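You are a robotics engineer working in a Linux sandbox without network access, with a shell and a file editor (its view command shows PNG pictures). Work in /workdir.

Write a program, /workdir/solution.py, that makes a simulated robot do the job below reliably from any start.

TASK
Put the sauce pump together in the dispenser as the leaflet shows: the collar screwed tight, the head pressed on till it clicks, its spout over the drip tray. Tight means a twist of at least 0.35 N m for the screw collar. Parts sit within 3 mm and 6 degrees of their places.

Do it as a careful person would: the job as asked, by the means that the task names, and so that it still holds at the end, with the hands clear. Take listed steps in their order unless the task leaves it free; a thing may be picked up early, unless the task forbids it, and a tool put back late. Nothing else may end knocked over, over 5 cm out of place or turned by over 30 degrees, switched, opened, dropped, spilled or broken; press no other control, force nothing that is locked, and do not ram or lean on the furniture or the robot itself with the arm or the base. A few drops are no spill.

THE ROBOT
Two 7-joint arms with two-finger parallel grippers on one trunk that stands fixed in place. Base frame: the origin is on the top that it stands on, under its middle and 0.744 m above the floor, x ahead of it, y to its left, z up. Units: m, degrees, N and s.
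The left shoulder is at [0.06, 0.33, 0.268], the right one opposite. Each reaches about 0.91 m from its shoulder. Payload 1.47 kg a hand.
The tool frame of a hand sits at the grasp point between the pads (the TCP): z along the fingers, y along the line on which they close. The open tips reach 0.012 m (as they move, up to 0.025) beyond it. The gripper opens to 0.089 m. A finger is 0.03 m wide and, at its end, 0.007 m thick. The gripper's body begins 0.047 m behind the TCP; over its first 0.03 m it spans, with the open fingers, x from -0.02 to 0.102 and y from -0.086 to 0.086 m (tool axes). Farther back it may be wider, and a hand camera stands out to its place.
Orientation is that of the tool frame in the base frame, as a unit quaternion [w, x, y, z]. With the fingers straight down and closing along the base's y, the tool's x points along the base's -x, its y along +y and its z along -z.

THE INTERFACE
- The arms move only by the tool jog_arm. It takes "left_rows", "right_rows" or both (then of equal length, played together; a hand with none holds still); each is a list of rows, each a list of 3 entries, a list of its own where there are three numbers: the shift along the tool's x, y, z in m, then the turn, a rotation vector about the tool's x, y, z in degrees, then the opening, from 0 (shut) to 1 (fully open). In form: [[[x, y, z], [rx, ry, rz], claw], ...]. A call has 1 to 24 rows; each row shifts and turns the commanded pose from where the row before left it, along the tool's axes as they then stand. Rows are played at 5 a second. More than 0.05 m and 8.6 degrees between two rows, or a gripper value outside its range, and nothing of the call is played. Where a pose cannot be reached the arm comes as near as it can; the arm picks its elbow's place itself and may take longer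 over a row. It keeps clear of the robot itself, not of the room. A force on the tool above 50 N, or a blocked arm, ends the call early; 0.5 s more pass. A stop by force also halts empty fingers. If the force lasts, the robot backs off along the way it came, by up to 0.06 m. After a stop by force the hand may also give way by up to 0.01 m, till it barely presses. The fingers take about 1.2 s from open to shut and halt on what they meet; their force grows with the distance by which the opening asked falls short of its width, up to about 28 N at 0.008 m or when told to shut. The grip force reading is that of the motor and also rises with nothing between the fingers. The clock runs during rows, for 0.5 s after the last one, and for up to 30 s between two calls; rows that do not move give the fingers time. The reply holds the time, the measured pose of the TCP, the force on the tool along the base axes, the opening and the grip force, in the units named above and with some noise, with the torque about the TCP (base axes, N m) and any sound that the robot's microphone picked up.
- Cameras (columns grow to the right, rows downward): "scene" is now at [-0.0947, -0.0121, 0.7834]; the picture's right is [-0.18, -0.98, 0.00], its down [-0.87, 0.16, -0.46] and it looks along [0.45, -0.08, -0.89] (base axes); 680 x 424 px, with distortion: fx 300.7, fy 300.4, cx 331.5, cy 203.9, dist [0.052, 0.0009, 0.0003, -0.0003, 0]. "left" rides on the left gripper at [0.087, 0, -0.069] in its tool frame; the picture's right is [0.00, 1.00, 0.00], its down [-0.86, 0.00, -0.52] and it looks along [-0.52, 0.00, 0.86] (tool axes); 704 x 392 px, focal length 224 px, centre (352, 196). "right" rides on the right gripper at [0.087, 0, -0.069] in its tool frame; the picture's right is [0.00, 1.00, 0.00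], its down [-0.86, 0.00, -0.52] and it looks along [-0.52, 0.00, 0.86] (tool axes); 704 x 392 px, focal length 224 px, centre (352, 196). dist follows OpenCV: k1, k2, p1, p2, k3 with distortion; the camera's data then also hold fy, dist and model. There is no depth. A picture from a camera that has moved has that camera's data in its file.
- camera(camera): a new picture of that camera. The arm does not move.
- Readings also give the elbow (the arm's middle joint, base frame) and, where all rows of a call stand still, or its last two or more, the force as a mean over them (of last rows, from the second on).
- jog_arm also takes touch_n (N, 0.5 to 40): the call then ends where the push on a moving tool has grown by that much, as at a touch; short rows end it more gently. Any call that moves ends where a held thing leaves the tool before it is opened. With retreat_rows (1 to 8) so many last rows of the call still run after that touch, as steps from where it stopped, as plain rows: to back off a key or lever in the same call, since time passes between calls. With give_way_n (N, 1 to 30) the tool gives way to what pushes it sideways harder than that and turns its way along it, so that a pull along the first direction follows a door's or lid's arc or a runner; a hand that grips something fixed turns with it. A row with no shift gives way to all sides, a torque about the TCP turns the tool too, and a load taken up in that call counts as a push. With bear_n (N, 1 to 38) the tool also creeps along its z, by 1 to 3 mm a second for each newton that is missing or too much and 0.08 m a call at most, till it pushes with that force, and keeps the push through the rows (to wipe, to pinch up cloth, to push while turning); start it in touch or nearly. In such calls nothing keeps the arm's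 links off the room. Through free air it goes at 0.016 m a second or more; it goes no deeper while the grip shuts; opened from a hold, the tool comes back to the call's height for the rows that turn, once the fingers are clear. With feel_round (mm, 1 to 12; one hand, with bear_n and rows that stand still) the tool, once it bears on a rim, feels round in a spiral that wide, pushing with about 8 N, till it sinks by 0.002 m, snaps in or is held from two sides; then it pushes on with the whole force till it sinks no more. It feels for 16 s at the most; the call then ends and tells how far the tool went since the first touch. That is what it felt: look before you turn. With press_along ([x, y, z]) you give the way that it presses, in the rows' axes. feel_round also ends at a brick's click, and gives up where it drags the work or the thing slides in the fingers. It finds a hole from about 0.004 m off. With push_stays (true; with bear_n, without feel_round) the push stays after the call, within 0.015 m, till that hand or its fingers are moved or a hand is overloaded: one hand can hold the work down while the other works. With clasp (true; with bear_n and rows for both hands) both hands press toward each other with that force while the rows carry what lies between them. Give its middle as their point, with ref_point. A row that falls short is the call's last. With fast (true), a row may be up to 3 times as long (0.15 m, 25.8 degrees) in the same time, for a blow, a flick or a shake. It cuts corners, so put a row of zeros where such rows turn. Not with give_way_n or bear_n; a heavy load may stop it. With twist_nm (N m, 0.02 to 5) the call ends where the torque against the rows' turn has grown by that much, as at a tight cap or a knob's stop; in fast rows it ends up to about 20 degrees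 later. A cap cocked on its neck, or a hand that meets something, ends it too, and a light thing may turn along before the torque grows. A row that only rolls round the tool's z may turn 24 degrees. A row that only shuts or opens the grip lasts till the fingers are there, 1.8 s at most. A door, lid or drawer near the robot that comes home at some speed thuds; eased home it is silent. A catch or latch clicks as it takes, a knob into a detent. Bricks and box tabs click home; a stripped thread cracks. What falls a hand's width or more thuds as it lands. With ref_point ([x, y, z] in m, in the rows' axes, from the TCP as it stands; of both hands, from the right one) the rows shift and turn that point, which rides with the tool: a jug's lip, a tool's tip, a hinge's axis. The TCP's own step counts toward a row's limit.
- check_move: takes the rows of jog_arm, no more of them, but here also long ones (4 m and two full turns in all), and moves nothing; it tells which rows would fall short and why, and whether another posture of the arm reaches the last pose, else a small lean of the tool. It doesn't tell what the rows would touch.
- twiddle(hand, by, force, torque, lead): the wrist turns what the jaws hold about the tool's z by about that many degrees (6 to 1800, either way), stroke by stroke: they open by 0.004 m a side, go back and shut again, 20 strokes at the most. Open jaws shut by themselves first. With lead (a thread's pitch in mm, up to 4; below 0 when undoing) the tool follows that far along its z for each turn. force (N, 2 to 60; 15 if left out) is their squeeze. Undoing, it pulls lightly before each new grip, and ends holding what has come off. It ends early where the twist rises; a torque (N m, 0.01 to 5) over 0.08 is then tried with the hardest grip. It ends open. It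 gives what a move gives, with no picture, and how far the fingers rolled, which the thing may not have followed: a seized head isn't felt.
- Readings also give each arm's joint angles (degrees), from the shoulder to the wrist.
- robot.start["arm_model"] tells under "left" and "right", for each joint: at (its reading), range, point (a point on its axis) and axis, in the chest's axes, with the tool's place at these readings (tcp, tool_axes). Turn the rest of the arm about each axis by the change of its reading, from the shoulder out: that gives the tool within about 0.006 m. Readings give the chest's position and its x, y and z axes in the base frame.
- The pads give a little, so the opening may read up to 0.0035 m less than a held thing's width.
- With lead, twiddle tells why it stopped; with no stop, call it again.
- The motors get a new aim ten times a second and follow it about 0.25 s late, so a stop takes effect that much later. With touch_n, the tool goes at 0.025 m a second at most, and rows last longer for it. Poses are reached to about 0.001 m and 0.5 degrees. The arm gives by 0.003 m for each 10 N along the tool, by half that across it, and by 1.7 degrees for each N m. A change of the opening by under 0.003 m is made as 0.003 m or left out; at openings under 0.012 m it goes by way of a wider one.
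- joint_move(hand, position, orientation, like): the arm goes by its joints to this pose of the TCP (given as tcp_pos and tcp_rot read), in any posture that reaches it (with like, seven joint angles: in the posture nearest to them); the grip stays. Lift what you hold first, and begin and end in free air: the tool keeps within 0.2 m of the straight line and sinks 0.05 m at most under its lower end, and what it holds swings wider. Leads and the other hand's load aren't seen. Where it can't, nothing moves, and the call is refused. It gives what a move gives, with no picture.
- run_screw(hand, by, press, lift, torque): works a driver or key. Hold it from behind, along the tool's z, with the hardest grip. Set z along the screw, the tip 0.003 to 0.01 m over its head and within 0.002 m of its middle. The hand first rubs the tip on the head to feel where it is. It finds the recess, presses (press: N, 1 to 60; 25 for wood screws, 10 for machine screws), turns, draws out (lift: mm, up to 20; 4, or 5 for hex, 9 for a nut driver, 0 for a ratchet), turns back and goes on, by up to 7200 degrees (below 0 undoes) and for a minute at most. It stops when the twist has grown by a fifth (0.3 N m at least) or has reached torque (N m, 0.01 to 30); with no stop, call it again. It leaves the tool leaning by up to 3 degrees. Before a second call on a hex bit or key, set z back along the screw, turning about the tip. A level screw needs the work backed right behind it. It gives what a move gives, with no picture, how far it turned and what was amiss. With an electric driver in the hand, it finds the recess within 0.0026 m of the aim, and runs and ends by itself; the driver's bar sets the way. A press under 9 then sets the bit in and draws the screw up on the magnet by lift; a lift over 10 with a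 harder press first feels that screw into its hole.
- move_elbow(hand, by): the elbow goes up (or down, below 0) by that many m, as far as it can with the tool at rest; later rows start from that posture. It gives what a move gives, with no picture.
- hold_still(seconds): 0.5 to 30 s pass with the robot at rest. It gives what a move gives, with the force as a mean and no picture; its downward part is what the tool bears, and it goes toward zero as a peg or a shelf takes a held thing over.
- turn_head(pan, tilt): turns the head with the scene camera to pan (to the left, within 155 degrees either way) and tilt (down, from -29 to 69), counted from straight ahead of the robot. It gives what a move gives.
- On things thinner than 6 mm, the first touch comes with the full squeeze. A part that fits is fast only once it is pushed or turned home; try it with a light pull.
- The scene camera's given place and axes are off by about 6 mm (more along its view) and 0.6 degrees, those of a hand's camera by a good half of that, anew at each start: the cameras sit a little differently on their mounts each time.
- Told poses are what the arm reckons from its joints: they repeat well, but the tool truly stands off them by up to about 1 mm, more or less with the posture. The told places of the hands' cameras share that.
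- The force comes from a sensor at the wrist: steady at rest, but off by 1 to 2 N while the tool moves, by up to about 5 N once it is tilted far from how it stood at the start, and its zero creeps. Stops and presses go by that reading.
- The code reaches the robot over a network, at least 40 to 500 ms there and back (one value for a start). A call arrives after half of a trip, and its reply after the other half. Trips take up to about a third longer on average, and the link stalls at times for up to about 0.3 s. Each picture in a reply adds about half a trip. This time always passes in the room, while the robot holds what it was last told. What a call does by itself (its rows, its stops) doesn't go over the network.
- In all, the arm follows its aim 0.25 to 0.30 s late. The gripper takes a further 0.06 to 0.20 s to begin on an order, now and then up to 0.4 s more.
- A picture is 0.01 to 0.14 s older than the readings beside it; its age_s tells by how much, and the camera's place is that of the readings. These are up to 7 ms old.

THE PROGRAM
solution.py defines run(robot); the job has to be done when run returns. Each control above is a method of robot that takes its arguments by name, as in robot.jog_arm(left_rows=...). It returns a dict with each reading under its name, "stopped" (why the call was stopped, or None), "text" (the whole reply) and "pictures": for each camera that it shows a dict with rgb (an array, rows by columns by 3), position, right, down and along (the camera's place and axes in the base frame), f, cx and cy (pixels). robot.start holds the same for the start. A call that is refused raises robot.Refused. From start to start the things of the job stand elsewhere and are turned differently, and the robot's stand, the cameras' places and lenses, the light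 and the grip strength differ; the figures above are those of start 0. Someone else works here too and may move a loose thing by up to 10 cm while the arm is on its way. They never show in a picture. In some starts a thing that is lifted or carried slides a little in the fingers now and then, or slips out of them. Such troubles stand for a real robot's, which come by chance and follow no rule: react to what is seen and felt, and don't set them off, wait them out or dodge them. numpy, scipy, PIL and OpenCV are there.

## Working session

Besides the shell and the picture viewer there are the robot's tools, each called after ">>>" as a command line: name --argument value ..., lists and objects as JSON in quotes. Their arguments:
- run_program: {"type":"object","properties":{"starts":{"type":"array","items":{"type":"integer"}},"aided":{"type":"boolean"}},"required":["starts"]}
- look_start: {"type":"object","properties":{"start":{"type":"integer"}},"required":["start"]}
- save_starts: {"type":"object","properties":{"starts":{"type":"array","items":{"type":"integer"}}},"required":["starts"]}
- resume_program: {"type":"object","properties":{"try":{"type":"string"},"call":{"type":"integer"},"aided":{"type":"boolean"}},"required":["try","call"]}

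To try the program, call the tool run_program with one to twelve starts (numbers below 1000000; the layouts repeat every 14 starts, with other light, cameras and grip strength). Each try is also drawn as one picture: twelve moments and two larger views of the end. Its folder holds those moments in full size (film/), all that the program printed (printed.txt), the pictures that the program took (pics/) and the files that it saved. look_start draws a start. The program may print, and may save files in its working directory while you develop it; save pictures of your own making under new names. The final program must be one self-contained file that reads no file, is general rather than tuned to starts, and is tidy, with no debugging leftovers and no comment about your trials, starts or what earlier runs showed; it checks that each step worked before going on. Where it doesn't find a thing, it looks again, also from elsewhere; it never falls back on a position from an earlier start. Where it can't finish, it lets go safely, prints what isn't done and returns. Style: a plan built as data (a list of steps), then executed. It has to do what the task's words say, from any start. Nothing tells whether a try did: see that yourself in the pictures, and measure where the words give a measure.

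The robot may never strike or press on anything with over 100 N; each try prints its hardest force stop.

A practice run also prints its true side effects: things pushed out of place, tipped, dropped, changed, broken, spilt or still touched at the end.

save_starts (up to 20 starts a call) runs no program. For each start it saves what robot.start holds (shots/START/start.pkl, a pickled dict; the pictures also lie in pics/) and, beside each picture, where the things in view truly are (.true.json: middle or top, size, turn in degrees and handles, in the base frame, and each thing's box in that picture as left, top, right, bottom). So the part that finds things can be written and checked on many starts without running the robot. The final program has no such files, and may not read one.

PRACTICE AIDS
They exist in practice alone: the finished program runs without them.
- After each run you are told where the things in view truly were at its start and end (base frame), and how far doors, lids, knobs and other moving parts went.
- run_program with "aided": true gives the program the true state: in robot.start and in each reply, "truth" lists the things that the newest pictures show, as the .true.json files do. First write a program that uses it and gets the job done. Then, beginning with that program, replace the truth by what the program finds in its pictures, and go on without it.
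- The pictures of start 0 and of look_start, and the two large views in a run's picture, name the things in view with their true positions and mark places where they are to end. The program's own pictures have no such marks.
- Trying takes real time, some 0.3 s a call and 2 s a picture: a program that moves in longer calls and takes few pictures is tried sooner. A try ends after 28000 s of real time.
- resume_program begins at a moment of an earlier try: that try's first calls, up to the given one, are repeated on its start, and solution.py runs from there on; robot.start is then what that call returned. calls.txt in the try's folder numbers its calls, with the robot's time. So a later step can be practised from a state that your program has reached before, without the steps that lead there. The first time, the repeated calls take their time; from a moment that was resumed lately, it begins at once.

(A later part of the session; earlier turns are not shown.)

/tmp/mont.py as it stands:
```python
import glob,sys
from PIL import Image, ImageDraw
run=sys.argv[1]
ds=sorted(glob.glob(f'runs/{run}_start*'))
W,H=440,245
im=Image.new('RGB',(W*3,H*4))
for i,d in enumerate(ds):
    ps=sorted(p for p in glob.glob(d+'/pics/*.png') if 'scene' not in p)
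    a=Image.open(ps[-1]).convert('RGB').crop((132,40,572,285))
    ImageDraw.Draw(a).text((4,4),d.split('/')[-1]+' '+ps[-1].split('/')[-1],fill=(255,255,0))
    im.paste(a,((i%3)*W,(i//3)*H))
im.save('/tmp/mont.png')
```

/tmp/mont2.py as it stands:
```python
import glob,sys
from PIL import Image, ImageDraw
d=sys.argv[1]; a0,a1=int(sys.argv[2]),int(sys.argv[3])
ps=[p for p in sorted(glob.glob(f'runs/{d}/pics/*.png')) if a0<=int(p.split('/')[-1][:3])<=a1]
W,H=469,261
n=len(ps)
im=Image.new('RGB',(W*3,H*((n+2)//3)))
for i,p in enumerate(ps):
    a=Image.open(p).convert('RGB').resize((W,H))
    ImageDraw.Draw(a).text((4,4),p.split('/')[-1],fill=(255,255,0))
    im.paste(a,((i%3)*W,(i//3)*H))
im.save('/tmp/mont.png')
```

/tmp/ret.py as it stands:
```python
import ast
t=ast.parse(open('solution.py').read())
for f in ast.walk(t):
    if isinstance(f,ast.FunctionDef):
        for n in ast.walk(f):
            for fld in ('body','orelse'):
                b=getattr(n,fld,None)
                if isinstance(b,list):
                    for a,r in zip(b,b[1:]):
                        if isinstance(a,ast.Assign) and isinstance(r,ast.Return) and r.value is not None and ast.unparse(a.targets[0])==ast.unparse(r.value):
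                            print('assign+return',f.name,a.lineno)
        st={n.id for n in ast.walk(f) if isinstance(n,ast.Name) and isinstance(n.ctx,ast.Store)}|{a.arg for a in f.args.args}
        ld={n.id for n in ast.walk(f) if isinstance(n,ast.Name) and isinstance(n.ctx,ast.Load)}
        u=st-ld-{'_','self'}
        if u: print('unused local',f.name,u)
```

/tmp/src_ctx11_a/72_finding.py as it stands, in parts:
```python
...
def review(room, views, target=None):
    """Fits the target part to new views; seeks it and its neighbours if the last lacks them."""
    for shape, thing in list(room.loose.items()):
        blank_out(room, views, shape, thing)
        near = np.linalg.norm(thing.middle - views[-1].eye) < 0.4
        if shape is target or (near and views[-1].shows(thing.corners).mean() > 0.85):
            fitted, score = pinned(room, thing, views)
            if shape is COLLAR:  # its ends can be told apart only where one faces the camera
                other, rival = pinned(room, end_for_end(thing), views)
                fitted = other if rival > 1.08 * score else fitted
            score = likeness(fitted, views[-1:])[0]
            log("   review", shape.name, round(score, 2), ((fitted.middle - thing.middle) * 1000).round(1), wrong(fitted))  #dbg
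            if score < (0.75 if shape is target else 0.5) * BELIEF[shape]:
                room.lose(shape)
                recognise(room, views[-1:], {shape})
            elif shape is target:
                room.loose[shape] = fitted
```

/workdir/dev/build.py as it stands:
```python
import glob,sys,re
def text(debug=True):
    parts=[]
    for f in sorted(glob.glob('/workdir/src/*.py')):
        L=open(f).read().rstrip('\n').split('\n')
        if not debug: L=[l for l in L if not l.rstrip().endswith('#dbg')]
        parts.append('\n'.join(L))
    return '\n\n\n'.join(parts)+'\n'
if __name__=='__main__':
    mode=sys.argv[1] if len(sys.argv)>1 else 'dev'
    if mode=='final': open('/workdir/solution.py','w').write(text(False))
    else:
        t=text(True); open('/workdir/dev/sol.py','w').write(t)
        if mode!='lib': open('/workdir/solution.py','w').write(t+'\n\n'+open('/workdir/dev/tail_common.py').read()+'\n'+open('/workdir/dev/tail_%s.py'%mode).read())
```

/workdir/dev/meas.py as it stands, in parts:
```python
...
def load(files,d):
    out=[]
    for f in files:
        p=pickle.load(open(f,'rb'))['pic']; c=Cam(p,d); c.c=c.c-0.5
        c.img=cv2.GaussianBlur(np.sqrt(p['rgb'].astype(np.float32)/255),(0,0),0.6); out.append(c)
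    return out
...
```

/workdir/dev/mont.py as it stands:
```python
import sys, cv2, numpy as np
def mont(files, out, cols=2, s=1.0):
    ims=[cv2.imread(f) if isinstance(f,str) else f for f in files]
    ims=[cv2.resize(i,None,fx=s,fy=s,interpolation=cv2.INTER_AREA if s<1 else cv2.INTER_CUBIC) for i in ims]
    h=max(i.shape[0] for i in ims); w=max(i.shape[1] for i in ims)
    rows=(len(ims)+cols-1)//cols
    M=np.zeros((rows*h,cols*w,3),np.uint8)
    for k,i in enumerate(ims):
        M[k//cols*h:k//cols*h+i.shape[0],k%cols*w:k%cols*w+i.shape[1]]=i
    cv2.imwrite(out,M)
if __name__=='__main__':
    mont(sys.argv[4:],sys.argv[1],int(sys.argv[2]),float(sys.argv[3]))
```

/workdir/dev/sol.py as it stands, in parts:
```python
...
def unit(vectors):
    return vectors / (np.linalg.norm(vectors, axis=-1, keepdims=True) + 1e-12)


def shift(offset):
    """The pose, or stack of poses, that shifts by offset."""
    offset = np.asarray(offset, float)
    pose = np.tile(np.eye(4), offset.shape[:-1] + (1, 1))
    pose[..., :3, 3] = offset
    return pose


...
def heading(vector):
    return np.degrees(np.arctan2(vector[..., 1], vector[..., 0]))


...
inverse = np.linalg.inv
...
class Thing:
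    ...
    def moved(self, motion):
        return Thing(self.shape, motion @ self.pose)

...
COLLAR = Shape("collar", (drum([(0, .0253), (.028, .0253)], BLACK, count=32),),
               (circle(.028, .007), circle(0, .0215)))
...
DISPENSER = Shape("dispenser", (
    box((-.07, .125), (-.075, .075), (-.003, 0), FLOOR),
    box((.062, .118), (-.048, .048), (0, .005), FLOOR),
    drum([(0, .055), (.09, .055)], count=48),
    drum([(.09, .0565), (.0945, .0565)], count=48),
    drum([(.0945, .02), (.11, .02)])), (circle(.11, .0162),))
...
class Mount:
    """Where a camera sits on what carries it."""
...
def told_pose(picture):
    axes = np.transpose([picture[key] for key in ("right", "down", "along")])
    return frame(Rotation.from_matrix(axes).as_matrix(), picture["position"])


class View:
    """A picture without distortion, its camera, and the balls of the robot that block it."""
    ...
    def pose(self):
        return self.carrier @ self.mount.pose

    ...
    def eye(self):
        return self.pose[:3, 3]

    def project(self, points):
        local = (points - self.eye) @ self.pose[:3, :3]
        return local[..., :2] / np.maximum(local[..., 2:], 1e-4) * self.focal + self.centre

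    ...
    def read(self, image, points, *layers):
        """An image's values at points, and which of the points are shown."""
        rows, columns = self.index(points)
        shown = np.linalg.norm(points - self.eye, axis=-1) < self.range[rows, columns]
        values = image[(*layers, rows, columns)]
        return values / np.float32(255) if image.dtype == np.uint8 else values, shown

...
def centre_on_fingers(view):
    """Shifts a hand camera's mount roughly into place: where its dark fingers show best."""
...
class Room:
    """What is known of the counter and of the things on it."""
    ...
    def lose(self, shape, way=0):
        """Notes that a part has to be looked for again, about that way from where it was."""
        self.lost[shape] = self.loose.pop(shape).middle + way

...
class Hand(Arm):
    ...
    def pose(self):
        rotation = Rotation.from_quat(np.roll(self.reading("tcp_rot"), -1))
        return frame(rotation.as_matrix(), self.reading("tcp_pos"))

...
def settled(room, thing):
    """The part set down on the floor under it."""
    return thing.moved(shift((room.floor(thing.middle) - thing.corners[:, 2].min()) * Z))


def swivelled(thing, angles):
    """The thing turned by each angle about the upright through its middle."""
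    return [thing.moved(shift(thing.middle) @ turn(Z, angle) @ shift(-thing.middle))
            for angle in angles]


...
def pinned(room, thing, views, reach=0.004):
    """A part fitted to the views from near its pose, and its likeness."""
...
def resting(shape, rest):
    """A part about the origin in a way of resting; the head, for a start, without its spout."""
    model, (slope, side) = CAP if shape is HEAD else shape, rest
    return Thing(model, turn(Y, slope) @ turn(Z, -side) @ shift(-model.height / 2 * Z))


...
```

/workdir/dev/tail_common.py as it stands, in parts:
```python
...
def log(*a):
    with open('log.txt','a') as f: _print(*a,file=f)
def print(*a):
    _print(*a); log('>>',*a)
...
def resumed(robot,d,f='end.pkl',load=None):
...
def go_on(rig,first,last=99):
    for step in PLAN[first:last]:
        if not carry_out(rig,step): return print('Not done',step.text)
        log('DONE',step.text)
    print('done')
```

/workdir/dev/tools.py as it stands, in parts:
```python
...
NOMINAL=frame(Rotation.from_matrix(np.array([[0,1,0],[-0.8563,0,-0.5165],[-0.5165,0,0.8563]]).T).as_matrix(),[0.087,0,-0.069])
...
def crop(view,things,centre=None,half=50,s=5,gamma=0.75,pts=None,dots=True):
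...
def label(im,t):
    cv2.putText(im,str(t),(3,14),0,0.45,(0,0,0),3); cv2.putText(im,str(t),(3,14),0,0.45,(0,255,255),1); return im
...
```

View /tmp/mont.png

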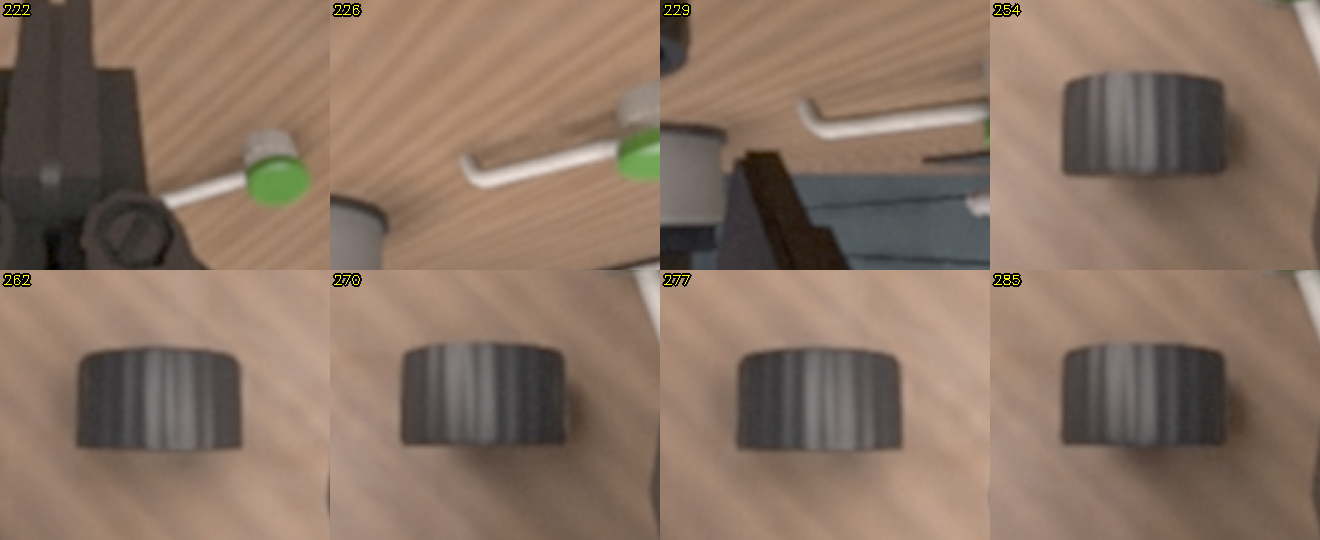

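```bash
cd /workdir && cat > /tmp/c413b.py <<'E'
import sys,json
sys.path.insert(0,'/workdir/dev')
from tools import *
d='/workdir/runs/059_start413/pics/'
room=Room(Thing(DISPENSER,shift((.408,.079,-.003))),[np.array([.06,.33,0]),np.array([.06,-.33,0])])
m=None
for n in (254,262,270,277,285):
    J=json.load(open(d+'%03d_right.json'%n)); J['rgb']=cv2.imread(d+'%03d_right.png'%n)[:,:,::-1]
    v=View(J,told_pose(J)@inverse(NOMINAL),m or Mount(NOMINAL.copy()),np.zeros((0,4)),.0647)
    if m is None: centre_on_fingers(v); m=v.mount
    out=[]
    base=settled(room,resting(COLLAR,(90,0)).moved(shift((.193,.038,0))))
    for yaw in (heading(-v.carrier[:3,2]),heading(v.carrier[:3,2])):
        t,s=pinned(room,swivelled(base,[yaw])[0],[v],.008)
        out.append('top toward %4.0f: %.3f'%(heading(t.pose[:3,2]),s))
    print(n,out,'cos to axis %.2f'%abs(unit(v.eye-t.middle)@t.pose[:3,2]))
E
python /tmp/c413b.py; awk '$1>=268' runs/059_start421/calls.txt | paste - - - - - -; ls runs/059_start421/pics | grep png | tail -12 | tr '\n' ' '; echo;  awk '$1>=300' runs/059_start415/calls.txt | paste - - - - - -
```

```text
254 ['top toward  144: 0.425', 'top toward  -36: 0.511'] cos to axis 0.09
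262 ['top toward  -36: 0.497', 'top toward  144: 0.525'] cos to axis 0.07
270 ['top toward  144: 0.479', 'top toward  -36: 0.542'] cos to axis 0.08
277 ['top toward  -36: 0.495', 'top toward  144: 0.549'] cos to axis 0.07
285 ['top toward  144: 0.416', 'top toward  -36: 0.522'] cos to axis 0.08
268 494.3 s jog_arm	269 496.1 s jog_arm	270 496.4 s camera	271 497.8 s jog_arm	272 499.2 s jog_arm	273 500.9 s jog_arm
274 502.2 s jog_arm	275 503.9 s jog_arm	276 505.6 s joint_move	277 507.6 s joint_move	278 508.6 s jog_arm	279 508.9 s camera
280 511.1 s jog_arm	281 512.6 s jog_arm	282 513.6 s jog_arm	283 514.7 s jog_arm	284 515.8 s jog_arm	285 516.9 s jog_arm
286 518.0 s jog_arm	287 519.2 s jog_arm	288 520.3 s jog_arm	289 521.3 s jog_arm	290 522.4 s jog_arm	291 523.4 s jog_arm
292 524.4 s jog_arm	293 525.5 s jog_arm	294 526.6 s jog_arm	295 527.8 s jog_arm	296 529.0 s jog_arm	297 530.5 s jog_arm
298 531.7 s jog_arm	299 533.5 s jog_arm	300 534.7 s joint_move	301 535.8 s jog_arm	302 536.1 s camera	303 540.1 s jog_arm
304 541.4 s joint_move	305 542.5 s jog_arm	306 542.8 s camera	307 544.2 s jog_arm	308 545.7 s jog_arm	309 547.0 s jog_arm
310 549.4 s jog_arm	311 550.6 s joint_move	312 551.6 s jog_arm	313 551.9 s camera	314 556.0 s jog_arm	315 557.9 s joint_move
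316 559.7 s joint_move	317 561.3 s joint_move	318 562.9 s joint_move	319 564.0 s jog_arm	320 564.2 s camera	321 568.3 s jog_arm
322 569.5 s joint_move	323 570.6 s jog_arm	324 570.9 s camera	325 572.3 s jog_arm	326 573.5 s jog_arm	327 574.6 s jog_arm
328 575.6 s jog_arm	329 576.7 s jog_arm	330 577.8 s jog_arm	331 578.8 s jog_arm	332 579.9 s jog_arm	333 581.0 s jog_arm
334 582.1 s jog_arm	335 583.1 s jog_arm	336 584.2 s jog_arm	337 585.2 s jog_arm	338 586.3 s jog_arm	339 587.5 s jog_arm
340 589.2 s jog_arm	341 591.1 s jog_arm	342 592.3 s joint_move	343 593.3 s jog_arm	344 593.6 s camera	345 597.1 s joint_move
281_right.png 290_right.png 300_right.png 305_right.png 308_right.png 318_right.png 342_right.png 346_right.png 353_right.png 361_left.png 365_left.png 386_left.png 
300 471.1 s jog_arm	301 471.9 s jog_arm	302 472.7 s jog_arm	303 473.7 s jog_arm	304 474.5 s jog_arm	305 475.3 s jog_arm
306 476.1 s jog_arm	307 476.9 s jog_arm	308 477.7 s jog_arm	309 478.5 s jog_arm	310 479.3 s jog_arm	311 480.1 s jog_arm
312 480.9 s jog_arm	313 481.9 s jog_arm	314 483.1 s jog_arm	315 484.1 s jog_arm	316 485.5 s jog_arm	317 486.7 s joint_move
318 487.5 s jog_arm	319 487.5 s camera	320 490.4 s jog_arm	321 494.6 s joint_move	322 495.4 s jog_arm	323 495.4 s camera
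324 499.3 s jog_arm	325 500.3 s joint_move	326 501.1 s jog_arm	327 501.1 s camera	328 502.3 s jog_arm	329 503.2 s jog_arm
330 504.0 s jog_arm	331 504.8 s jog_arm	332 505.6 s jog_arm	333 506.4 s jog_arm	334 507.2 s jog_arm	335 508.0 s jog_arm
336 508.8 s jog_arm	337 509.6 s jog_arm	338 510.4 s jog_arm	339 511.2 s jog_arm	340 512.0 s jog_arm	341 512.8 s jog_arm
342 513.9 s jog_arm	343 515.5 s jog_arm	344 517.3 s jog_arm	345 518.4 s joint_move	346 519.2 s jog_arm	347 519.3 s camera
348 523.3 s joint_move					
```

```bash
cd /workdir && cp solution.py /tmp/sol_final_059.py && cat > /tmp/c421.py <<'E'
import sys,json
sys.path.insert(0,'/workdir/dev')
from tools import *
d='/workdir/runs/059_start421/pics/'
ims=[]
for n in ('342_right','346_right','353_right','361_left','365_left','386_left'):
    J=json.load(open(d+n+'.json')); J['rgb']=cv2.imread(d+n+'.png')[:,:,::-1]
    v=View(J,told_pose(J),Mount(np.eye(4)),np.zeros((0,4)))
    c=v.project(np.array([.333,-.175,.16]))
    ims.append(label(crop(v,[],centre=c,half=(90,80),s=2.4,gamma=.9),n))
cv2.imwrite('/tmp/mont.png',np.vstack([np.hstack(ims[:3]),np.hstack(ims[3:])]))
E
python /tmp/c421.py; cat > solution.py <<'E'
def run(robot):
    print(robot.start["stopped"])
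    print("\n".join(l for l in robot.start["text"].split("\n") if not any(k in l for k in ("chest", "elbow", "head pan", "joint angles"))))
E
```

```text
(no output)
```

View /tmp/mont.png

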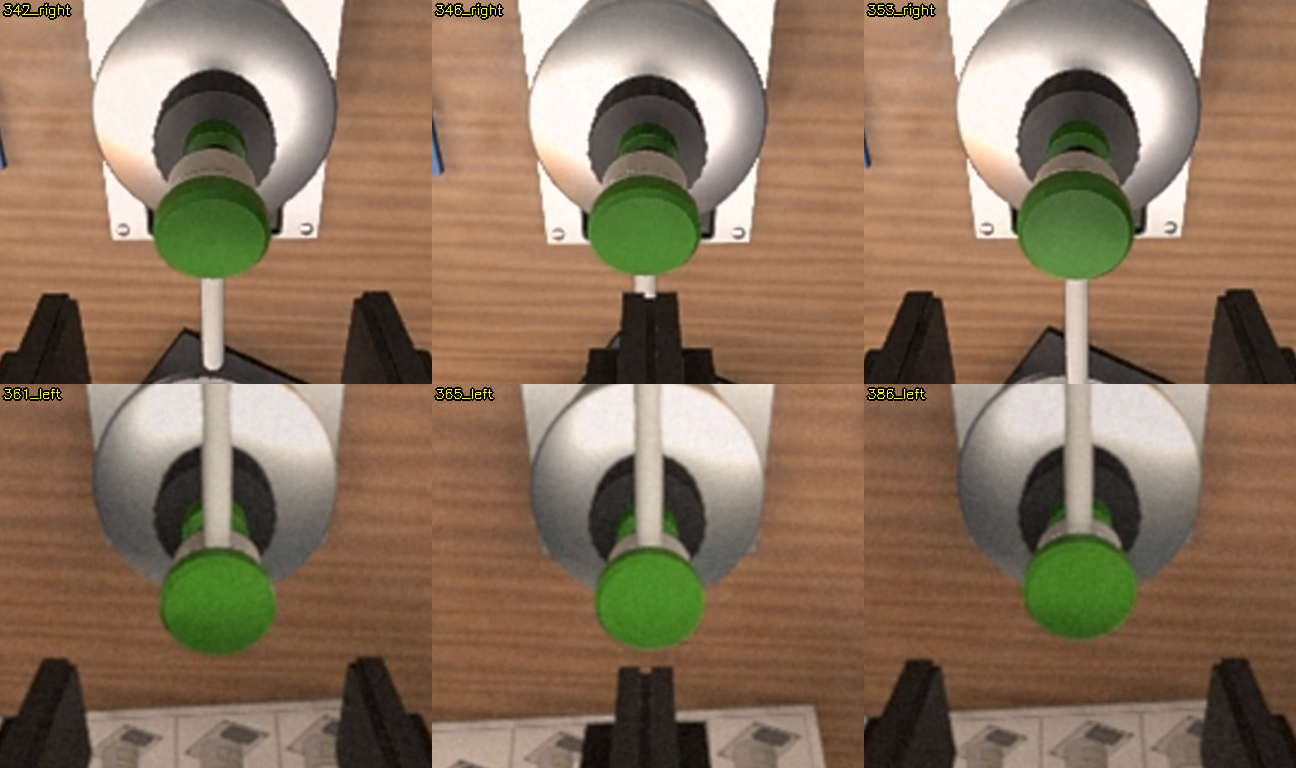

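>>> resume_program --try "059_start421" --call 308

```text
start 421: the program ran to its end; ended at 546 s after 0 calls; force stops 0; side effects: none; picture: runs/060_start421/film.png
truly, at the start (base frame, m): pump barrel middle [0.322, -0.002, 0.045], turned 49.0 degrees; valve ball middle [0.063, 0.141, -0.001], turned 152.0 degrees; pump spring middle [0.155, -0.144, 0.013], turned -136.0 degrees; pump plunger middle [0.439, -0.334, 0.024], turned -117.0 degrees; portion ring middle [0.517, -0.478, -0.001], turned -9.0 degrees; screw collar middle [0.332, -0.342, 0.006], turned -148.0 degrees; pump head middle [0.566, -0.292, 0.006], turned -7.0 degrees; sauce pump leaflet middle [0.637, -0.068, 0.124], turned -55.0 degrees; drying stand middle [0.174, 0.015, 0.023], turned -58.0 degrees
truly, at the end (base frame, m): pump barrel middle [0.333, -0.175, 0.065], turned 36.0 degrees; pump plunger middle [0.333, -0.174, 0.133], turned -87.0 degrees; portion ring middle [0.333, -0.175, 0.13], turned 38.0 degrees; screw collar middle [0.333, -0.175, 0.109], turned -63.0 degrees; pump head middle [0.304, -0.192, 0.175], turned -58.0 degrees; drying stand middle [0.174, 0.015, 0.023], turned -58.0 degrees; sauce pump leaflet middle [0.637, -0.068, 0.124], turned -55.0 degrees
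stopped in row 1 (right hand): the force on the tool changed by as much as was asked; the commanded pose now lies on the row's line, as far along as the tool got
time: 545.7
left_tcp_pos: [0.3667, 0.0713, 0.4543]
left_tcp_rot: [0.0, 0.836, -0.549, 0.001]
left_force: [0.3, -0.5, 0.3]
left_ft_torque: [0.07, 0.05, 0.01]
left_gripper_width: 0.0601
left_grasp_force: 0.1
right_tcp_pos: [0.3329, -0.1747, 0.2139]
right_tcp_rot: [0.001, 0.962, 0.272, 0.002]
right_force: [0.1, -0.3, -0.4]
right_ft_torque: [0.04, 0.0, 0.0]
right_gripper_width: 0.0
right_grasp_force: 22.8
right joints allow a turn about the tool's z of: [220.0, -240.0]
stopped in row 1 (right hand): the force on the tool changed by as much as was asked; the commanded pose now lies on the row's line, as far along as the tool got
```

>>> resume_program --try "059_start415" --call 342

```text
start 415: the program ran to its end; ended at 514 s after 0 calls; force stops 1, the hardest at 50 N; side effects: st head is still touched; picture: runs/061_start415/film.png
truly, at the start (base frame, m): pump barrel middle [0.306, 0.258, 0.061], turned 32.0 degrees; valve ball middle [0.366, 0.43, 0.007], turned -65.0 degrees; pump spring middle [0.451, 0.276, 0.021], turned -69.0 degrees; pump plunger middle [-0.099, -0.116, 0.032], turned -71.0 degrees; portion ring middle [0.064, 0.221, 0.007], turned -55.0 degrees; screw collar middle [0.203, 0.35, 0.014], turned 158.0 degrees; pump head middle [0.125, -0.02, 0.014], turned 31.0 degrees; sauce pump leaflet middle [0.501, 0.031, 0.132], turned -139.0 degrees; drying stand middle [0.39, 0.318, 0.031], turned -130.0 degrees
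truly, at the end (base frame, m): pump barrel middle [0.244, 0.145, 0.073], turned 28.0 degrees; valve ball middle [0.244, 0.145, 0.058], turned -58.0 degrees; pump spring middle [0.243, 0.146, 0.088], turned -99.0 degrees; pump plunger middle [0.244, 0.145, 0.141], turned -135.0 degrees; portion ring middle [0.245, 0.145, 0.138], turned -143.0 degrees; screw collar middle [0.244, 0.145, 0.117], turned -61.0 degrees; pump head middle [0.219, 0.169, 0.177], turned -133.0 degrees; sauce pump leaflet middle [0.501, 0.031, 0.132], turned -139.0 degrees; drying stand middle [0.39, 0.318, 0.031], turned -130.0 degrees
stopped in row 1 (right hand): the force on the tool passed its limit at 50 N (the readings are from after the stop); the commanded pose is now the measured one
time: 513.9
left_tcp_pos: [0.0363, 0.1962, 0.6136]
left_tcp_rot: [0.0, 0.99, -0.144, -0.001]
left_force: [-0.3, 0.3, -0.3]
left_ft_torque: [-0.05, -0.04, -0.01]
left_gripper_width: 0.0356
left_grasp_force: 0.0
right_tcp_pos: [0.2455, 0.1446, 0.2158]
right_tcp_rot: [-0.01, 0.994, -0.112, 0.003]
right_force: [0.2, -0.3, 1.8]
right_ft_torque: [-0.01, 0.05, 0.01]
right_gripper_width: 0.0
right_grasp_force: 22.2
right joints allow a turn about the tool's z of: [90.0, -260.0]
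heard: snap
stops so far: 1, the hardest at 50 N
stopped in row 1 (right hand): the force on the tool passed its limit at 50 N (the readings are from after the stop); the commanded pose is now the measured one
```

```bash
cd /workdir && grep -n "def review" -A24 src/72_finding.py && python - <<'E'
def sub(path, old, new):
    t=open(path).read(); assert t.count(old)==1,(path,old,t.count(old)); open(path,'w').write(t.replace(old,new))
sub('src/72_finding.py','''            if shape is COLLAR:  # its ends can be told apart only where one faces the camera
''','''            end_on = abs(unit(views[-1].eye - thing.middle) @ thing.pose[:3, 2]) > 0.6
            if shape is COLLAR and end_on:  # seen from the side, its two ends are alike
''')
E
python /tmp/mont2.py 059_start413 197 229; python dev/build.py main
```

```text
163:def review(room, views, target=None):
164-    """Fits the target part to new views; seeks it and its neighbours if the last lacks them."""
165-    for shape, thing in list(room.loose.items()):
166-        blank_out(room, views, shape, thing)
167-        near = np.linalg.norm(thing.middle - views[-1].eye) < 0.4
168-        if shape is target or (near and views[-1].shows(thing.corners).mean() > 0.85):
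169-            fitted, score = pinned(room, thing, views)
170-            if shape is COLLAR:  # its ends can be told apart only where one faces the camera
171-                other, rival = pinned(room, end_for_end(thing), views)
172-                fitted = other if rival > 1.08 * score else fitted
173-            score = likeness(fitted, views[-1:])[0]
174-            log("   review", shape.name, round(score, 2), ((fitted.middle - thing.middle) * 1000).round(1), wrong(fitted))  #dbg
175-            if score < (0.75 if shape is target else 0.5) * BELIEF[shape]:
176-                room.lose(shape)
177-                recognise(room, views[-1:], {shape})
178-            elif shape is target:
179-                room.loose[shape] = fitted
```

View /tmp/mont.png

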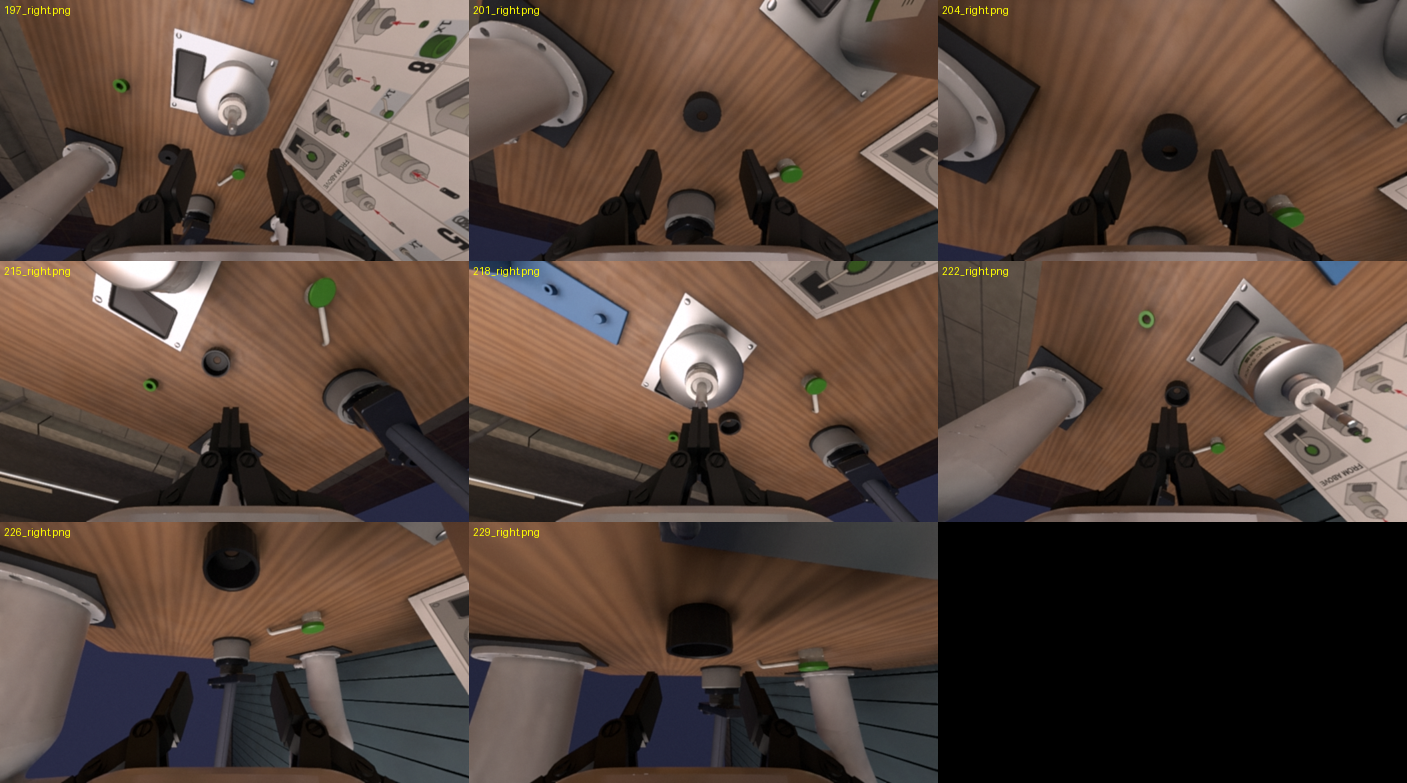

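>>> run_program --starts '[413]' --aided true

```text
start 413: the program ran to its end; ended at 516 s after 359 calls; force stops 0; side effects: none; picture: runs/062_start413/film.png
truly, at the start (base frame, m): pump barrel middle [0.799, 0.279, 0.048], turned -146.0 degrees; valve ball middle [0.471, 0.263, 0.001], turned -62.0 degrees; pump spring middle [0.353, 0.217, 0.005], turned 163.0 degrees; pump plunger middle [0.384, 0.238, 0.027], turned 92.0 degrees; portion ring middle [0.312, 0.284, 0.001], turned 119.0 degrees; screw collar middle [0.185, 0.148, 0.008], turned -128.0 degrees; pump head middle [0.18, -0.028, 0.009], turned -109.0 degrees; sauce pump leaflet middle [0.545, -0.144, 0.127], turned -167.0 degrees; drying stand middle [0.641, 0.166, 0.025], turned -168.0 degrees
truly, at the end (base frame, m): portion ring middle [0.409, 0.079, 0.132], turned 102.0 degrees; screw collar middle [0.409, 0.079, 0.111], turned 29.0 degrees; pump head middle [0.401, 0.114, 0.171], turned -168.0 degrees; sauce pump leaflet middle [0.545, -0.144, 0.127], turned -167.0 degrees
The collar is tightened to 0.67 N m.
Trying to slide the portion ring onto the stem: the portion ring has slipped out of the fingers.
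The head is home; its click was heard.
The pump is put together.
```

```bash
cd /workdir && ls runs/062_start413/*.pkl | grep -v '/v' | tr '\n' ' '; cat > dev/tail_r413.py <<'E'
def run(robot):
    rig=resumed(robot,'runs/062_start413','s06.pkl')
    log(rig.room.fitted.keys(), rig.room.loose.keys())
    rig.room.lose(COLLAR)
    go_on(rig,10)
E
python dev/build.py r413
```

```text
runs/062_start413/end.pkl runs/062_start413/s00.pkl runs/062_start413/s01.pkl runs/062_start413/s02.pkl runs/062_start413/s03.pkl runs/062_start413/s04.pkl runs/062_start413/s05.pkl runs/062_start413/s06.pkl runs/062_start413/s07.pkl runs/062_start413/s08.pkl runs/062_start413/s09.pkl runs/062_start413/s10.pkl runs/062_start413/s11.pkl runs/062_start413/start.pkl 
```

>>> resume_program --try "059_start413" --call 186 --aided true

```text
start 413: the program ran to its end; ended at 616 s after 221 calls; force stops 0; side effects: none; picture: runs/063_start413/film.png
truly, at the start (base frame, m): pump barrel middle [0.799, 0.279, 0.048], turned -146.0 degrees; valve ball middle [0.471, 0.263, 0.001], turned -62.0 degrees; pump spring middle [0.353, 0.217, 0.005], turned 163.0 degrees; pump plunger middle [0.384, 0.238, 0.027], turned 92.0 degrees; portion ring middle [0.312, 0.284, 0.001], turned 119.0 degrees; screw collar middle [0.185, 0.148, 0.008], turned -128.0 degrees; pump head middle [0.18, -0.028, 0.009], turned -109.0 degrees; sauce pump leaflet middle [0.545, -0.144, 0.127], turned -167.0 degrees; drying stand middle [0.641, 0.166, 0.025], turned -168.0 degrees
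truly, at the end (base frame, m): portion ring middle [0.409, 0.08, 0.132], turned 87.0 degrees; screw collar middle [0.409, 0.079, 0.111], turned -25.0 degrees; pump head middle [0.401, 0.113, 0.171], turned -167.0 degrees; sauce pump leaflet middle [0.545, -0.144, 0.127], turned -167.0 degrees
The collar is tightened to 0.62 N m.
The head is home; its click was heard.
done
```

```bash
cd /workdir && grep -E "errand|review collar|>>|DONE" runs/063_start413/log.txt | cut -c1-170
```

```text
errand collar right False 8.5 tilt 135 lean 180 [ 60.  54.   0.  55.  16. 113.  23.] [105.  38. -33.  94.  -6.  91. 145.]
   review collar 0.48 [ 0.4 -0.   0.1] None
   review collar 0.53 [-0.4 -0.4 -0.1] None
errand collar left False 3.7 tilt 60 lean 90 [ 61.  10.   0. 122.  -5.  78.  -8.] [ -72.   31.   84.  144.    4.   84. -141.]
   review collar 0.48 [-0.4  3.3  0.1] ('err', [-0.0, 0.9, -1.1], 'lean 89.9/90', '')
   review collar 0.42 [-0.2  0.1  0.2] ('err', [-0.2, 1.0, -0.9], 'lean 89.9/90', '')
errand collar right True 2.2 tilt 0 lean 0 [ 74.  20.   0. 107.  -0.  52. 104.] [ 49.  13.   0. 100.  -0.  67.  97.]
   review collar 0.6 [ 1.4  0.1 -0. ] ('err', [1.6, 0.3, -0.6], 'lean 0.1/0', '')
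   review collar 0.54 [ 0.2  0.1 -0.1] ('err', [1.8, 0.4, -0.7], 'lean 0.1/0', '')
>> The collar is tightened to 0.62 N m.
DONE screw the collar tight on the neck
errand portion ring right True 2.6 tilt 0 lean 0 [68. 45.  0. 69. -0. 66. 23.] [ 49.  13.   0. 101.  -0.  66.  37.]
DONE slide the portion ring onto the stem
errand head left True 1.7 tilt 0 lean 0 [ 68.  -6.   0. 140.  -0.  46.  48.] [ 36.  -8.  -0. 124.  -0.  64. -42.]
>> The head is home; its click was heard.
DONE press the head on till it clicks
DONE point the spout over the drip tray
DONE take the hands clear
>> done
```

```bash
cd /workdir && python dev/build.py final && python dev/tidy.py && python /tmp/ret.py; diff /tmp/sol_final_059.py solution.py; cp solution.py /tmp/sol_final_064.py; cp -r src /tmp/src_ctx11_b
```

```text
unused []
undefined set()
long [] debug []
1756c1756,1757
<             if shape is COLLAR:  # its ends can be told apart only where one faces the camera
---
>             end_on = abs(unit(views[-1].eye - thing.middle) @ thing.pose[:3, 2]) > 0.6
>             if shape is COLLAR and end_on:  # seen from the side, its two ends are alike
```

>>> run_program --starts '[424,425,426,427,428,429,430,431,432,433,434,435]'

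```text
start 424: the program ran to its end; ended at 609 s after 366 calls; force stops 0; side effects: none; picture: runs/064_start424/film.png
truly, at the start (base frame, m): pump barrel middle [0.281, -0.149, 0.046], turned 128.0 degrees; valve ball middle [0.396, 0.025, -0.001], turned 69.0 degrees; pump spring middle [0.419, -0.243, 0.013], turned -110.0 degrees; pump plunger middle [0.668, -0.075, 0.025], turned -165.0 degrees; portion ring middle [0.692, -0.199, -0.001], turned -39.0 degrees; screw collar middle [0.553, -0.333, 0.006], turned -47.0 degrees; pump head middle [0.684, -0.321, 0.007], turned 21.0 degrees; sauce pump leaflet middle [0.437, 0.159, 0.125], turned -5.0 degrees; drying stand middle [0.248, -0.063, 0.023], turned -11.0 degrees
truly, at the end (base frame, m): pump barrel middle [0.495, -0.074, 0.066], turned 148.0 degrees; valve ball middle [0.495, -0.074, 0.051], turned 50.0 degrees; pump spring middle [0.495, -0.075, 0.08], turned -85.0 degrees; pump plunger middle [0.496, -0.074, 0.134], turned 21.0 degrees; portion ring middle [0.496, -0.074, 0.13], turned -19.0 degrees; screw collar middle [0.496, -0.074, 0.109], turned 145.0 degrees; pump head middle [0.489, -0.108, 0.169], turned -10.0 degrees
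Trying to push the plunger into the barrel: the plunger has slipped out of the fingers.
The collar is tightened to 0.86 N m.
The head is home; its click was heard.
The pump is put together.

start 425: the program ran to its end; ended at 486 s after 313 calls; force stops 0; side effects: none; picture: runs/064_start425/film.png
truly, at the start (base frame, m): pump barrel middle [0.77, 0.054, 0.049], turned -138.0 degrees; pump spring middle [0.657, 0.1, 0.017], turned 137.0 degrees; pump plunger middle [0.317, 0.311, 0.028], turned 123.0 degrees; portion ring middle [0.371, 0.109, 0.003], turned 8.0 degrees; screw collar middle [0.429, 0.353, 0.01], turned -113.0 degrees; pump head middle [0.229, 0.135, 0.01], turned -35.0 degrees; sauce pump leaflet middle [0.505, -0.102, 0.128], turned -171.0 degrees
truly, at the end (base frame, m): pump plunger middle [0.518, 0.131, 0.137], turned 106.0 degrees; portion ring middle [0.519, 0.13, 0.133], turned -9.0 degrees; screw collar middle [0.519, 0.131, 0.112], turned 44.0 degrees; pump head middle [0.511, 0.164, 0.173], turned -167.0 degrees; sauce pump leaflet middle [0.505, -0.102, 0.128], turned -171.0 degrees
The collar is tightened to 0.58 N m.
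The head is home; its click was heard.
The pump is put together.

start 426: the program ran to its end; ended at 565 s after 394 calls; force stops 0; side effects: none; picture: runs/064_start426/film.png
truly, at the start (base frame, m): pump barrel middle [0.584, 0.22, 0.046], turned 135.0 degrees; valve ball middle [0.647, 0.403, 0.0], turned 126.0 degrees; pump spring middle [0.205, 0.223, 0.003], turned 53.0 degrees; pump plunger middle [0.12, 0.097, 0.025], turned -47.0 degrees; portion ring middle [0.359, 0.318, 0.0], turned -147.0 degrees; screw collar middle [0.06, -0.16, 0.007], turned 30.0 degrees; pump head middle [0.026, 0.133, 0.007], turned -106.0 degrees; sauce pump leaflet middle [0.573, -0.039, 0.125], turned -127.0 degrees; drying stand middle [0.523, 0.291, 0.024], turned -147.0 degrees
truly, at the end (base frame, m): pump plunger middle [0.336, 0.129, 0.134], turned -79.0 degrees; portion ring middle [0.335, 0.129, 0.131], turned 171.0 degrees; screw collar middle [0.336, 0.129, 0.11], turned -109.0 degrees; pump head middle [0.317, 0.158, 0.17], turned -148.0 degrees
The collar is tightened to 0.72 N m.
Trying to slide the portion ring onto the stem: the portion ring has moved.
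The head is home; its click was heard.
The pump is put together.

start 427: the program ran to its end; ended at 521 s after 338 calls; force stops 0; side effects: none; picture: runs/064_start427/film.png
truly, at the start (base frame, m): pump barrel middle [0.799, 0.279, 0.048], turned -146.0 degrees; valve ball middle [0.471, 0.263, 0.001], turned -62.0 degrees; pump spring middle [0.353, 0.217, 0.005], turned 163.0 degrees; pump plunger middle [0.384, 0.238, 0.027], turned 92.0 degrees; portion ring middle [0.312, 0.284, 0.001], turned 119.0 degrees; screw collar middle [0.185, 0.148, 0.008], turned -128.0 degrees; pump head middle [0.18, -0.028, 0.009], turned -109.0 degrees; sauce pump leaflet middle [0.545, -0.144, 0.127], turned -167.0 degrees
truly, at the end (base frame, m): portion ring middle [0.409, 0.079, 0.132], turned 102.0 degrees; screw collar middle [0.409, 0.079, 0.111], turned 27.0 degrees; pump head middle [0.4, 0.112, 0.171], turned -167.0 degrees; sauce pump leaflet middle [0.545, -0.144, 0.127], turned -167.0 degrees
The collar is tightened to 0.78 N m.
The head is home; its click was heard.
The pump is put together.

start 428: the program ran to its end; ended at 586 s after 327 calls; force stops 0; side effects: none; picture: runs/064_start428/film.png
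truly, at the start (base frame, m): pump barrel middle [0.201, -0.155, 0.056], turned 37.0 degrees; valve ball middle [0.456, -0.175, 0.001], turned -16.0 degrees; pump spring middle [0.514, -0.263, 0.015], turned 38.0 degrees; pump plunger middle [0.822, -0.258, 0.027], turned -100.0 degrees; portion ring middle [0.627, -0.277, 0.001], turned -7.0 degrees; screw collar middle [0.753, -0.276, 0.008], turned 163.0 degrees; pump head middle [0.776, -0.119, 0.009], turned -163.0 degrees; drying stand middle [0.299, -0.165, 0.025], turned 9.0 degrees; sauce pump leaflet middle [0.707, 0.183, 0.127], turned -18.0 degrees
truly, at the end (base frame, m): pump barrel middle [0.576, -0.083, 0.068], turned 75.0 degrees; valve ball middle [0.576, -0.083, 0.053], turned -25.0 degrees; portion ring middle [0.575, -0.082, 0.132], turned 16.0 degrees; screw collar middle [0.576, -0.082, 0.111], turned -2.0 degrees; pump head middle [0.571, -0.117, 0.171], turned -8.0 degrees
The collar is tightened to 0.64 N m.
The head is home; its click was heard.
The pump is put together.

start 429: the program ran to its end; ended at 1588 s after 788 calls; force stops 0; side effects: none; picture: runs/064_start429/film.png
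truly, at the start (base frame, m): pump barrel middle [0.306, 0.258, 0.061], turned 32.0 degrees; valve ball middle [0.366, 0.43, 0.007], turned -65.0 degrees; pump spring middle [0.451, 0.276, 0.021], turned -69.0 degrees; pump plunger middle [-0.099, -0.116, 0.032], turned -71.0 degrees; portion ring middle [0.064, 0.221, 0.007], turned -55.0 degrees; screw collar middle [0.203, 0.35, 0.014], turned 158.0 degrees; pump head middle [0.125, -0.02, 0.014], turned 31.0 degrees; sauce pump leaflet middle [0.501, 0.031, 0.132], turned -139.0 degrees; drying stand middle [0.39, 0.318, 0.031], turned -130.0 degrees
truly, at the end (base frame, m): pump barrel middle [0.244, 0.145, 0.073], turned 34.0 degrees; pump plunger middle [0.245, 0.145, 0.141], turned -122.0 degrees; portion ring middle [0.244, 0.145, 0.138], turned -158.0 degrees; screw collar middle [0.244, 0.145, 0.117], turned 31.0 degrees; pump head middle [0.219, 0.169, 0.177], turned -134.0 degrees; sauce pump leaflet middle [0.501, 0.031, 0.132], turned -139.0 degrees
Trying to push the plunger into the barrel: there is no free way for the right arm.
Trying to push the plunger into the barrel: the plunger has slipped out of the fingers.
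Trying to push the plunger into the barrel: the plunger is not where it was.
Trying to push the plunger into the barrel: the plunger is not where it was.
Trying to push the plunger into the barrel: the plunger is not where it was.
Trying to push the plunger into the barrel: the fingers did not get down to the plunger.
Trying to push the plunger into the barrel: the plunger is not where it was.
Trying to push the plunger into the barrel: the plunger has slipped out of the fingers.
Trying to push the plunger into the barrel: the plunger has slipped out of the fingers.
Trying to push the plunger into the barrel: the plunger has slipped out of the fingers.
The collar is tightened to 0.80 N m.
The head is home; its click was heard.
The pump is put together.

start 430: the program ran to its end; ended at 460 s after 319 calls; force stops 0; side effects: none; picture: runs/064_start430/film.png
truly, at the start (base frame, m): pump barrel middle [0.141, -0.22, 0.051], turned -19.0 degrees; valve ball middle [0.188, -0.034, 0.004], turned -7.0 degrees; pump spring middle [0.236, 0.133, 0.018], turned 12.0 degrees; pump plunger middle [0.107, -0.079, 0.03], turned 105.0 degrees; portion ring middle [0.294, -0.325, 0.004], turned 12.0 degrees; screw collar middle [0.4, -0.23, 0.011], turned 149.0 degrees; pump head middle [0.471, -0.393, 0.012], turned -32.0 degrees; sauce pump leaflet middle [0.508, 0.052, 0.13], turned -42.0 degrees
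truly, at the end (base frame, m): pump plunger middle [0.282, -0.098, 0.138], turned 126.0 degrees; portion ring middle [0.283, -0.098, 0.135], turned 19.0 degrees; screw collar middle [0.282, -0.098, 0.114], turned -30.0 degrees; pump head middle [0.255, -0.119, 0.174], turned -53.0 degrees; sauce pump leaflet middle [0.508, 0.052, 0.13], turned -42.0 degrees
The collar is tightened to 0.71 N m.
The head is home; its click was heard.
The pump is put together.

start 431: the program ran to its end; ended at 719 s after 457 calls; force stops 0; side effects: none; picture: runs/064_start431/film.png
truly, at the start (base frame, m): pump barrel middle [0.287, 0.002, 0.047], turned -97.0 degrees; valve ball middle [0.299, -0.304, 0.001], turned -156.0 degrees; pump spring middle [0.231, 0.102, 0.015], turned -81.0 degrees; pump plunger middle [0.127, -0.08, 0.026], turned -142.0 degrees; portion ring middle [0.426, -0.388, 0.001], turned -168.0 degrees; screw collar middle [0.472, -0.226, 0.008], turned 68.0 degrees; pump head middle [0.532, -0.495, 0.008], turned 146.0 degrees; sauce pump leaflet middle [0.594, -0.027, 0.126], turned -38.0 degrees
truly, at the end (base frame, m): pump plunger middle [0.325, -0.159, 0.135], turned 3.0 degrees; portion ring middle [0.326, -0.16, 0.132], turned -133.0 degrees; screw collar middle [0.326, -0.159, 0.111], turned -84.0 degrees; pump head middle [0.297, -0.18, 0.17], turned -54.0 degrees
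Trying to push the plunger into the barrel: the plunger has slipped out of the fingers.
Trying to push the plunger into the barrel: the plunger is not where it was.
Trying to push the plunger into the barrel: the plunger is not where it was.
The collar is tightened to 0.71 N m.
The head is home; its click was heard.
The pump is put together.

start 432: the program ran to its end; ended at 602 s after 388 calls; force stops 0; side effects: none; picture: runs/064_start432/film.png
truly, at the start (base frame, m): pump barrel middle [0.09, -0.003, 0.048], turned -29.0 degrees; valve ball middle [0.236, -0.017, 0.001], turned -74.0 degrees; pump spring middle [-0.002, -0.201, 0.015], turned 68.0 degrees; pump plunger middle [0.047, -0.559, 0.027], turned -129.0 degrees; portion ring middle [0.233, -0.474, 0.001], turned 162.0 degrees; screw collar middle [0.259, -0.56, 0.008], turned -141.0 degrees; pump head middle [0.186, -0.68, 0.009], turned 143.0 degrees; sauce pump leaflet middle [0.393, -0.275, 0.127], turned -92.0 degrees; drying stand middle [0.172, -0.02, 0.025], turned -93.0 degrees
truly, at the end (base frame, m): portion ring middle [0.195, -0.267, 0.132], turned -136.0 degrees; screw collar middle [0.195, -0.266, 0.111], turned 105.0 degrees; pump head middle [0.161, -0.266, 0.171], turned -91.0 degrees; sauce pump leaflet middle [0.393, -0.275, 0.127], turned -92.0 degrees
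Trying to screw the collar tight on the neck: the collar has moved.
The collar is tightened to 0.87 N m.
The head is home; its click was heard.
The pump is put together.

start 433: the program ran to its end; ended at 503 s after 334 calls; force stops 0; side effects: none; picture: runs/064_start433/film.png
truly, at the start (base frame, m): pump barrel middle [0.168, 0.122, 0.044], turned -39.0 degrees; valve ball middle [0.174, 0.05, -0.003], turned 60.0 degrees; pump spring middle [0.006, -0.121, 0.011], turned 86.0 degrees; pump plunger middle [0.403, -0.206, 0.023], turned 142.0 degrees; portion ring middle [0.079, -0.219, -0.003], turned -134.0 degrees; screw collar middle [0.241, -0.297, 0.004], turned 124.0 degrees; pump head middle [0.395, -0.327, 0.005], turned 16.0 degrees; sauce pump leaflet middle [0.491, 0.01, 0.123], turned -59.0 degrees
truly, at the end (base frame, m): portion ring middle [0.265, -0.09, 0.128], turned 118.0 degrees; screw collar middle [0.265, -0.09, 0.107], turned -50.0 degrees; pump head middle [0.239, -0.113, 0.167], turned -48.0 degrees; sauce pump leaflet middle [0.491, 0.01, 0.123], turned -59.0 degrees
The collar is tightened to 1.13 N m.
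The head is home; its click was heard.
The pump is put together.

start 434: the program ran to its end; ended at 530 s after 300 calls; force stops 0; side effects: none; picture: runs/064_start434/film.png
truly, at the start (base frame, m): pump barrel middle [0.212, 0.294, 0.049], turned 155.0 degrees; valve ball middle [0.214, -0.119, 0.01], turned 26.0 degrees; pump spring middle [0.304, -0.215, 0.017], turned -61.0 degrees; pump plunger middle [0.199, -0.37, 0.028], turned -49.0 degrees; portion ring middle [0.243, -0.406, 0.003], turned 4.0 degrees; screw collar middle [0.441, -0.43, 0.01], turned 79.0 degrees; pump head middle [0.349, -0.343, 0.01], turned 7.0 degrees; sauce pump leaflet middle [0.6, -0.043, 0.128], turned -82.0 degrees; drying stand middle [0.213, 0.149, 0.027], turned -75.0 degrees
truly, at the end (base frame, m): portion ring middle [0.308, -0.079, 0.133], turned 139.0 degrees; screw collar middle [0.308, -0.079, 0.112], turned -36.0 degrees; pump head middle [0.274, -0.088, 0.173], turned -75.0 degrees
The collar is tightened to 0.74 N m.
The head is home; its click was heard.
The pump is put together.

start 435: the program ran to its end; ended at 471 s after 300 calls; force stops 0; side effects: none; picture: runs/064_start435/film.png
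truly, at the start (base frame, m): pump barrel middle [0.322, -0.002, 0.045], turned 49.0 degrees; valve ball middle [0.063, 0.141, -0.001], turned 152.0 degrees; pump spring middle [0.155, -0.144, 0.013], turned -136.0 degrees; pump plunger middle [0.439, -0.334, 0.024], turned -117.0 degrees; portion ring middle [0.517, -0.478, -0.001], turned -9.0 degrees; screw collar middle [0.332, -0.342, 0.006], turned -148.0 degrees; pump head middle [0.566, -0.292, 0.006], turned -7.0 degrees; sauce pump leaflet middle [0.637, -0.068, 0.124], turned -55.0 degrees
truly, at the end (base frame, m): pump plunger middle [0.333, -0.175, 0.133], turned -85.0 degrees; portion ring middle [0.333, -0.175, 0.13], turned 38.0 degrees; screw collar middle [0.333, -0.175, 0.109], turned -64.0 degrees; pump head middle [0.304, -0.193, 0.169], turned -58.0 degrees
The collar is tightened to 0.72 N m.
The head is home; its click was heard.
The pump is put together.
```

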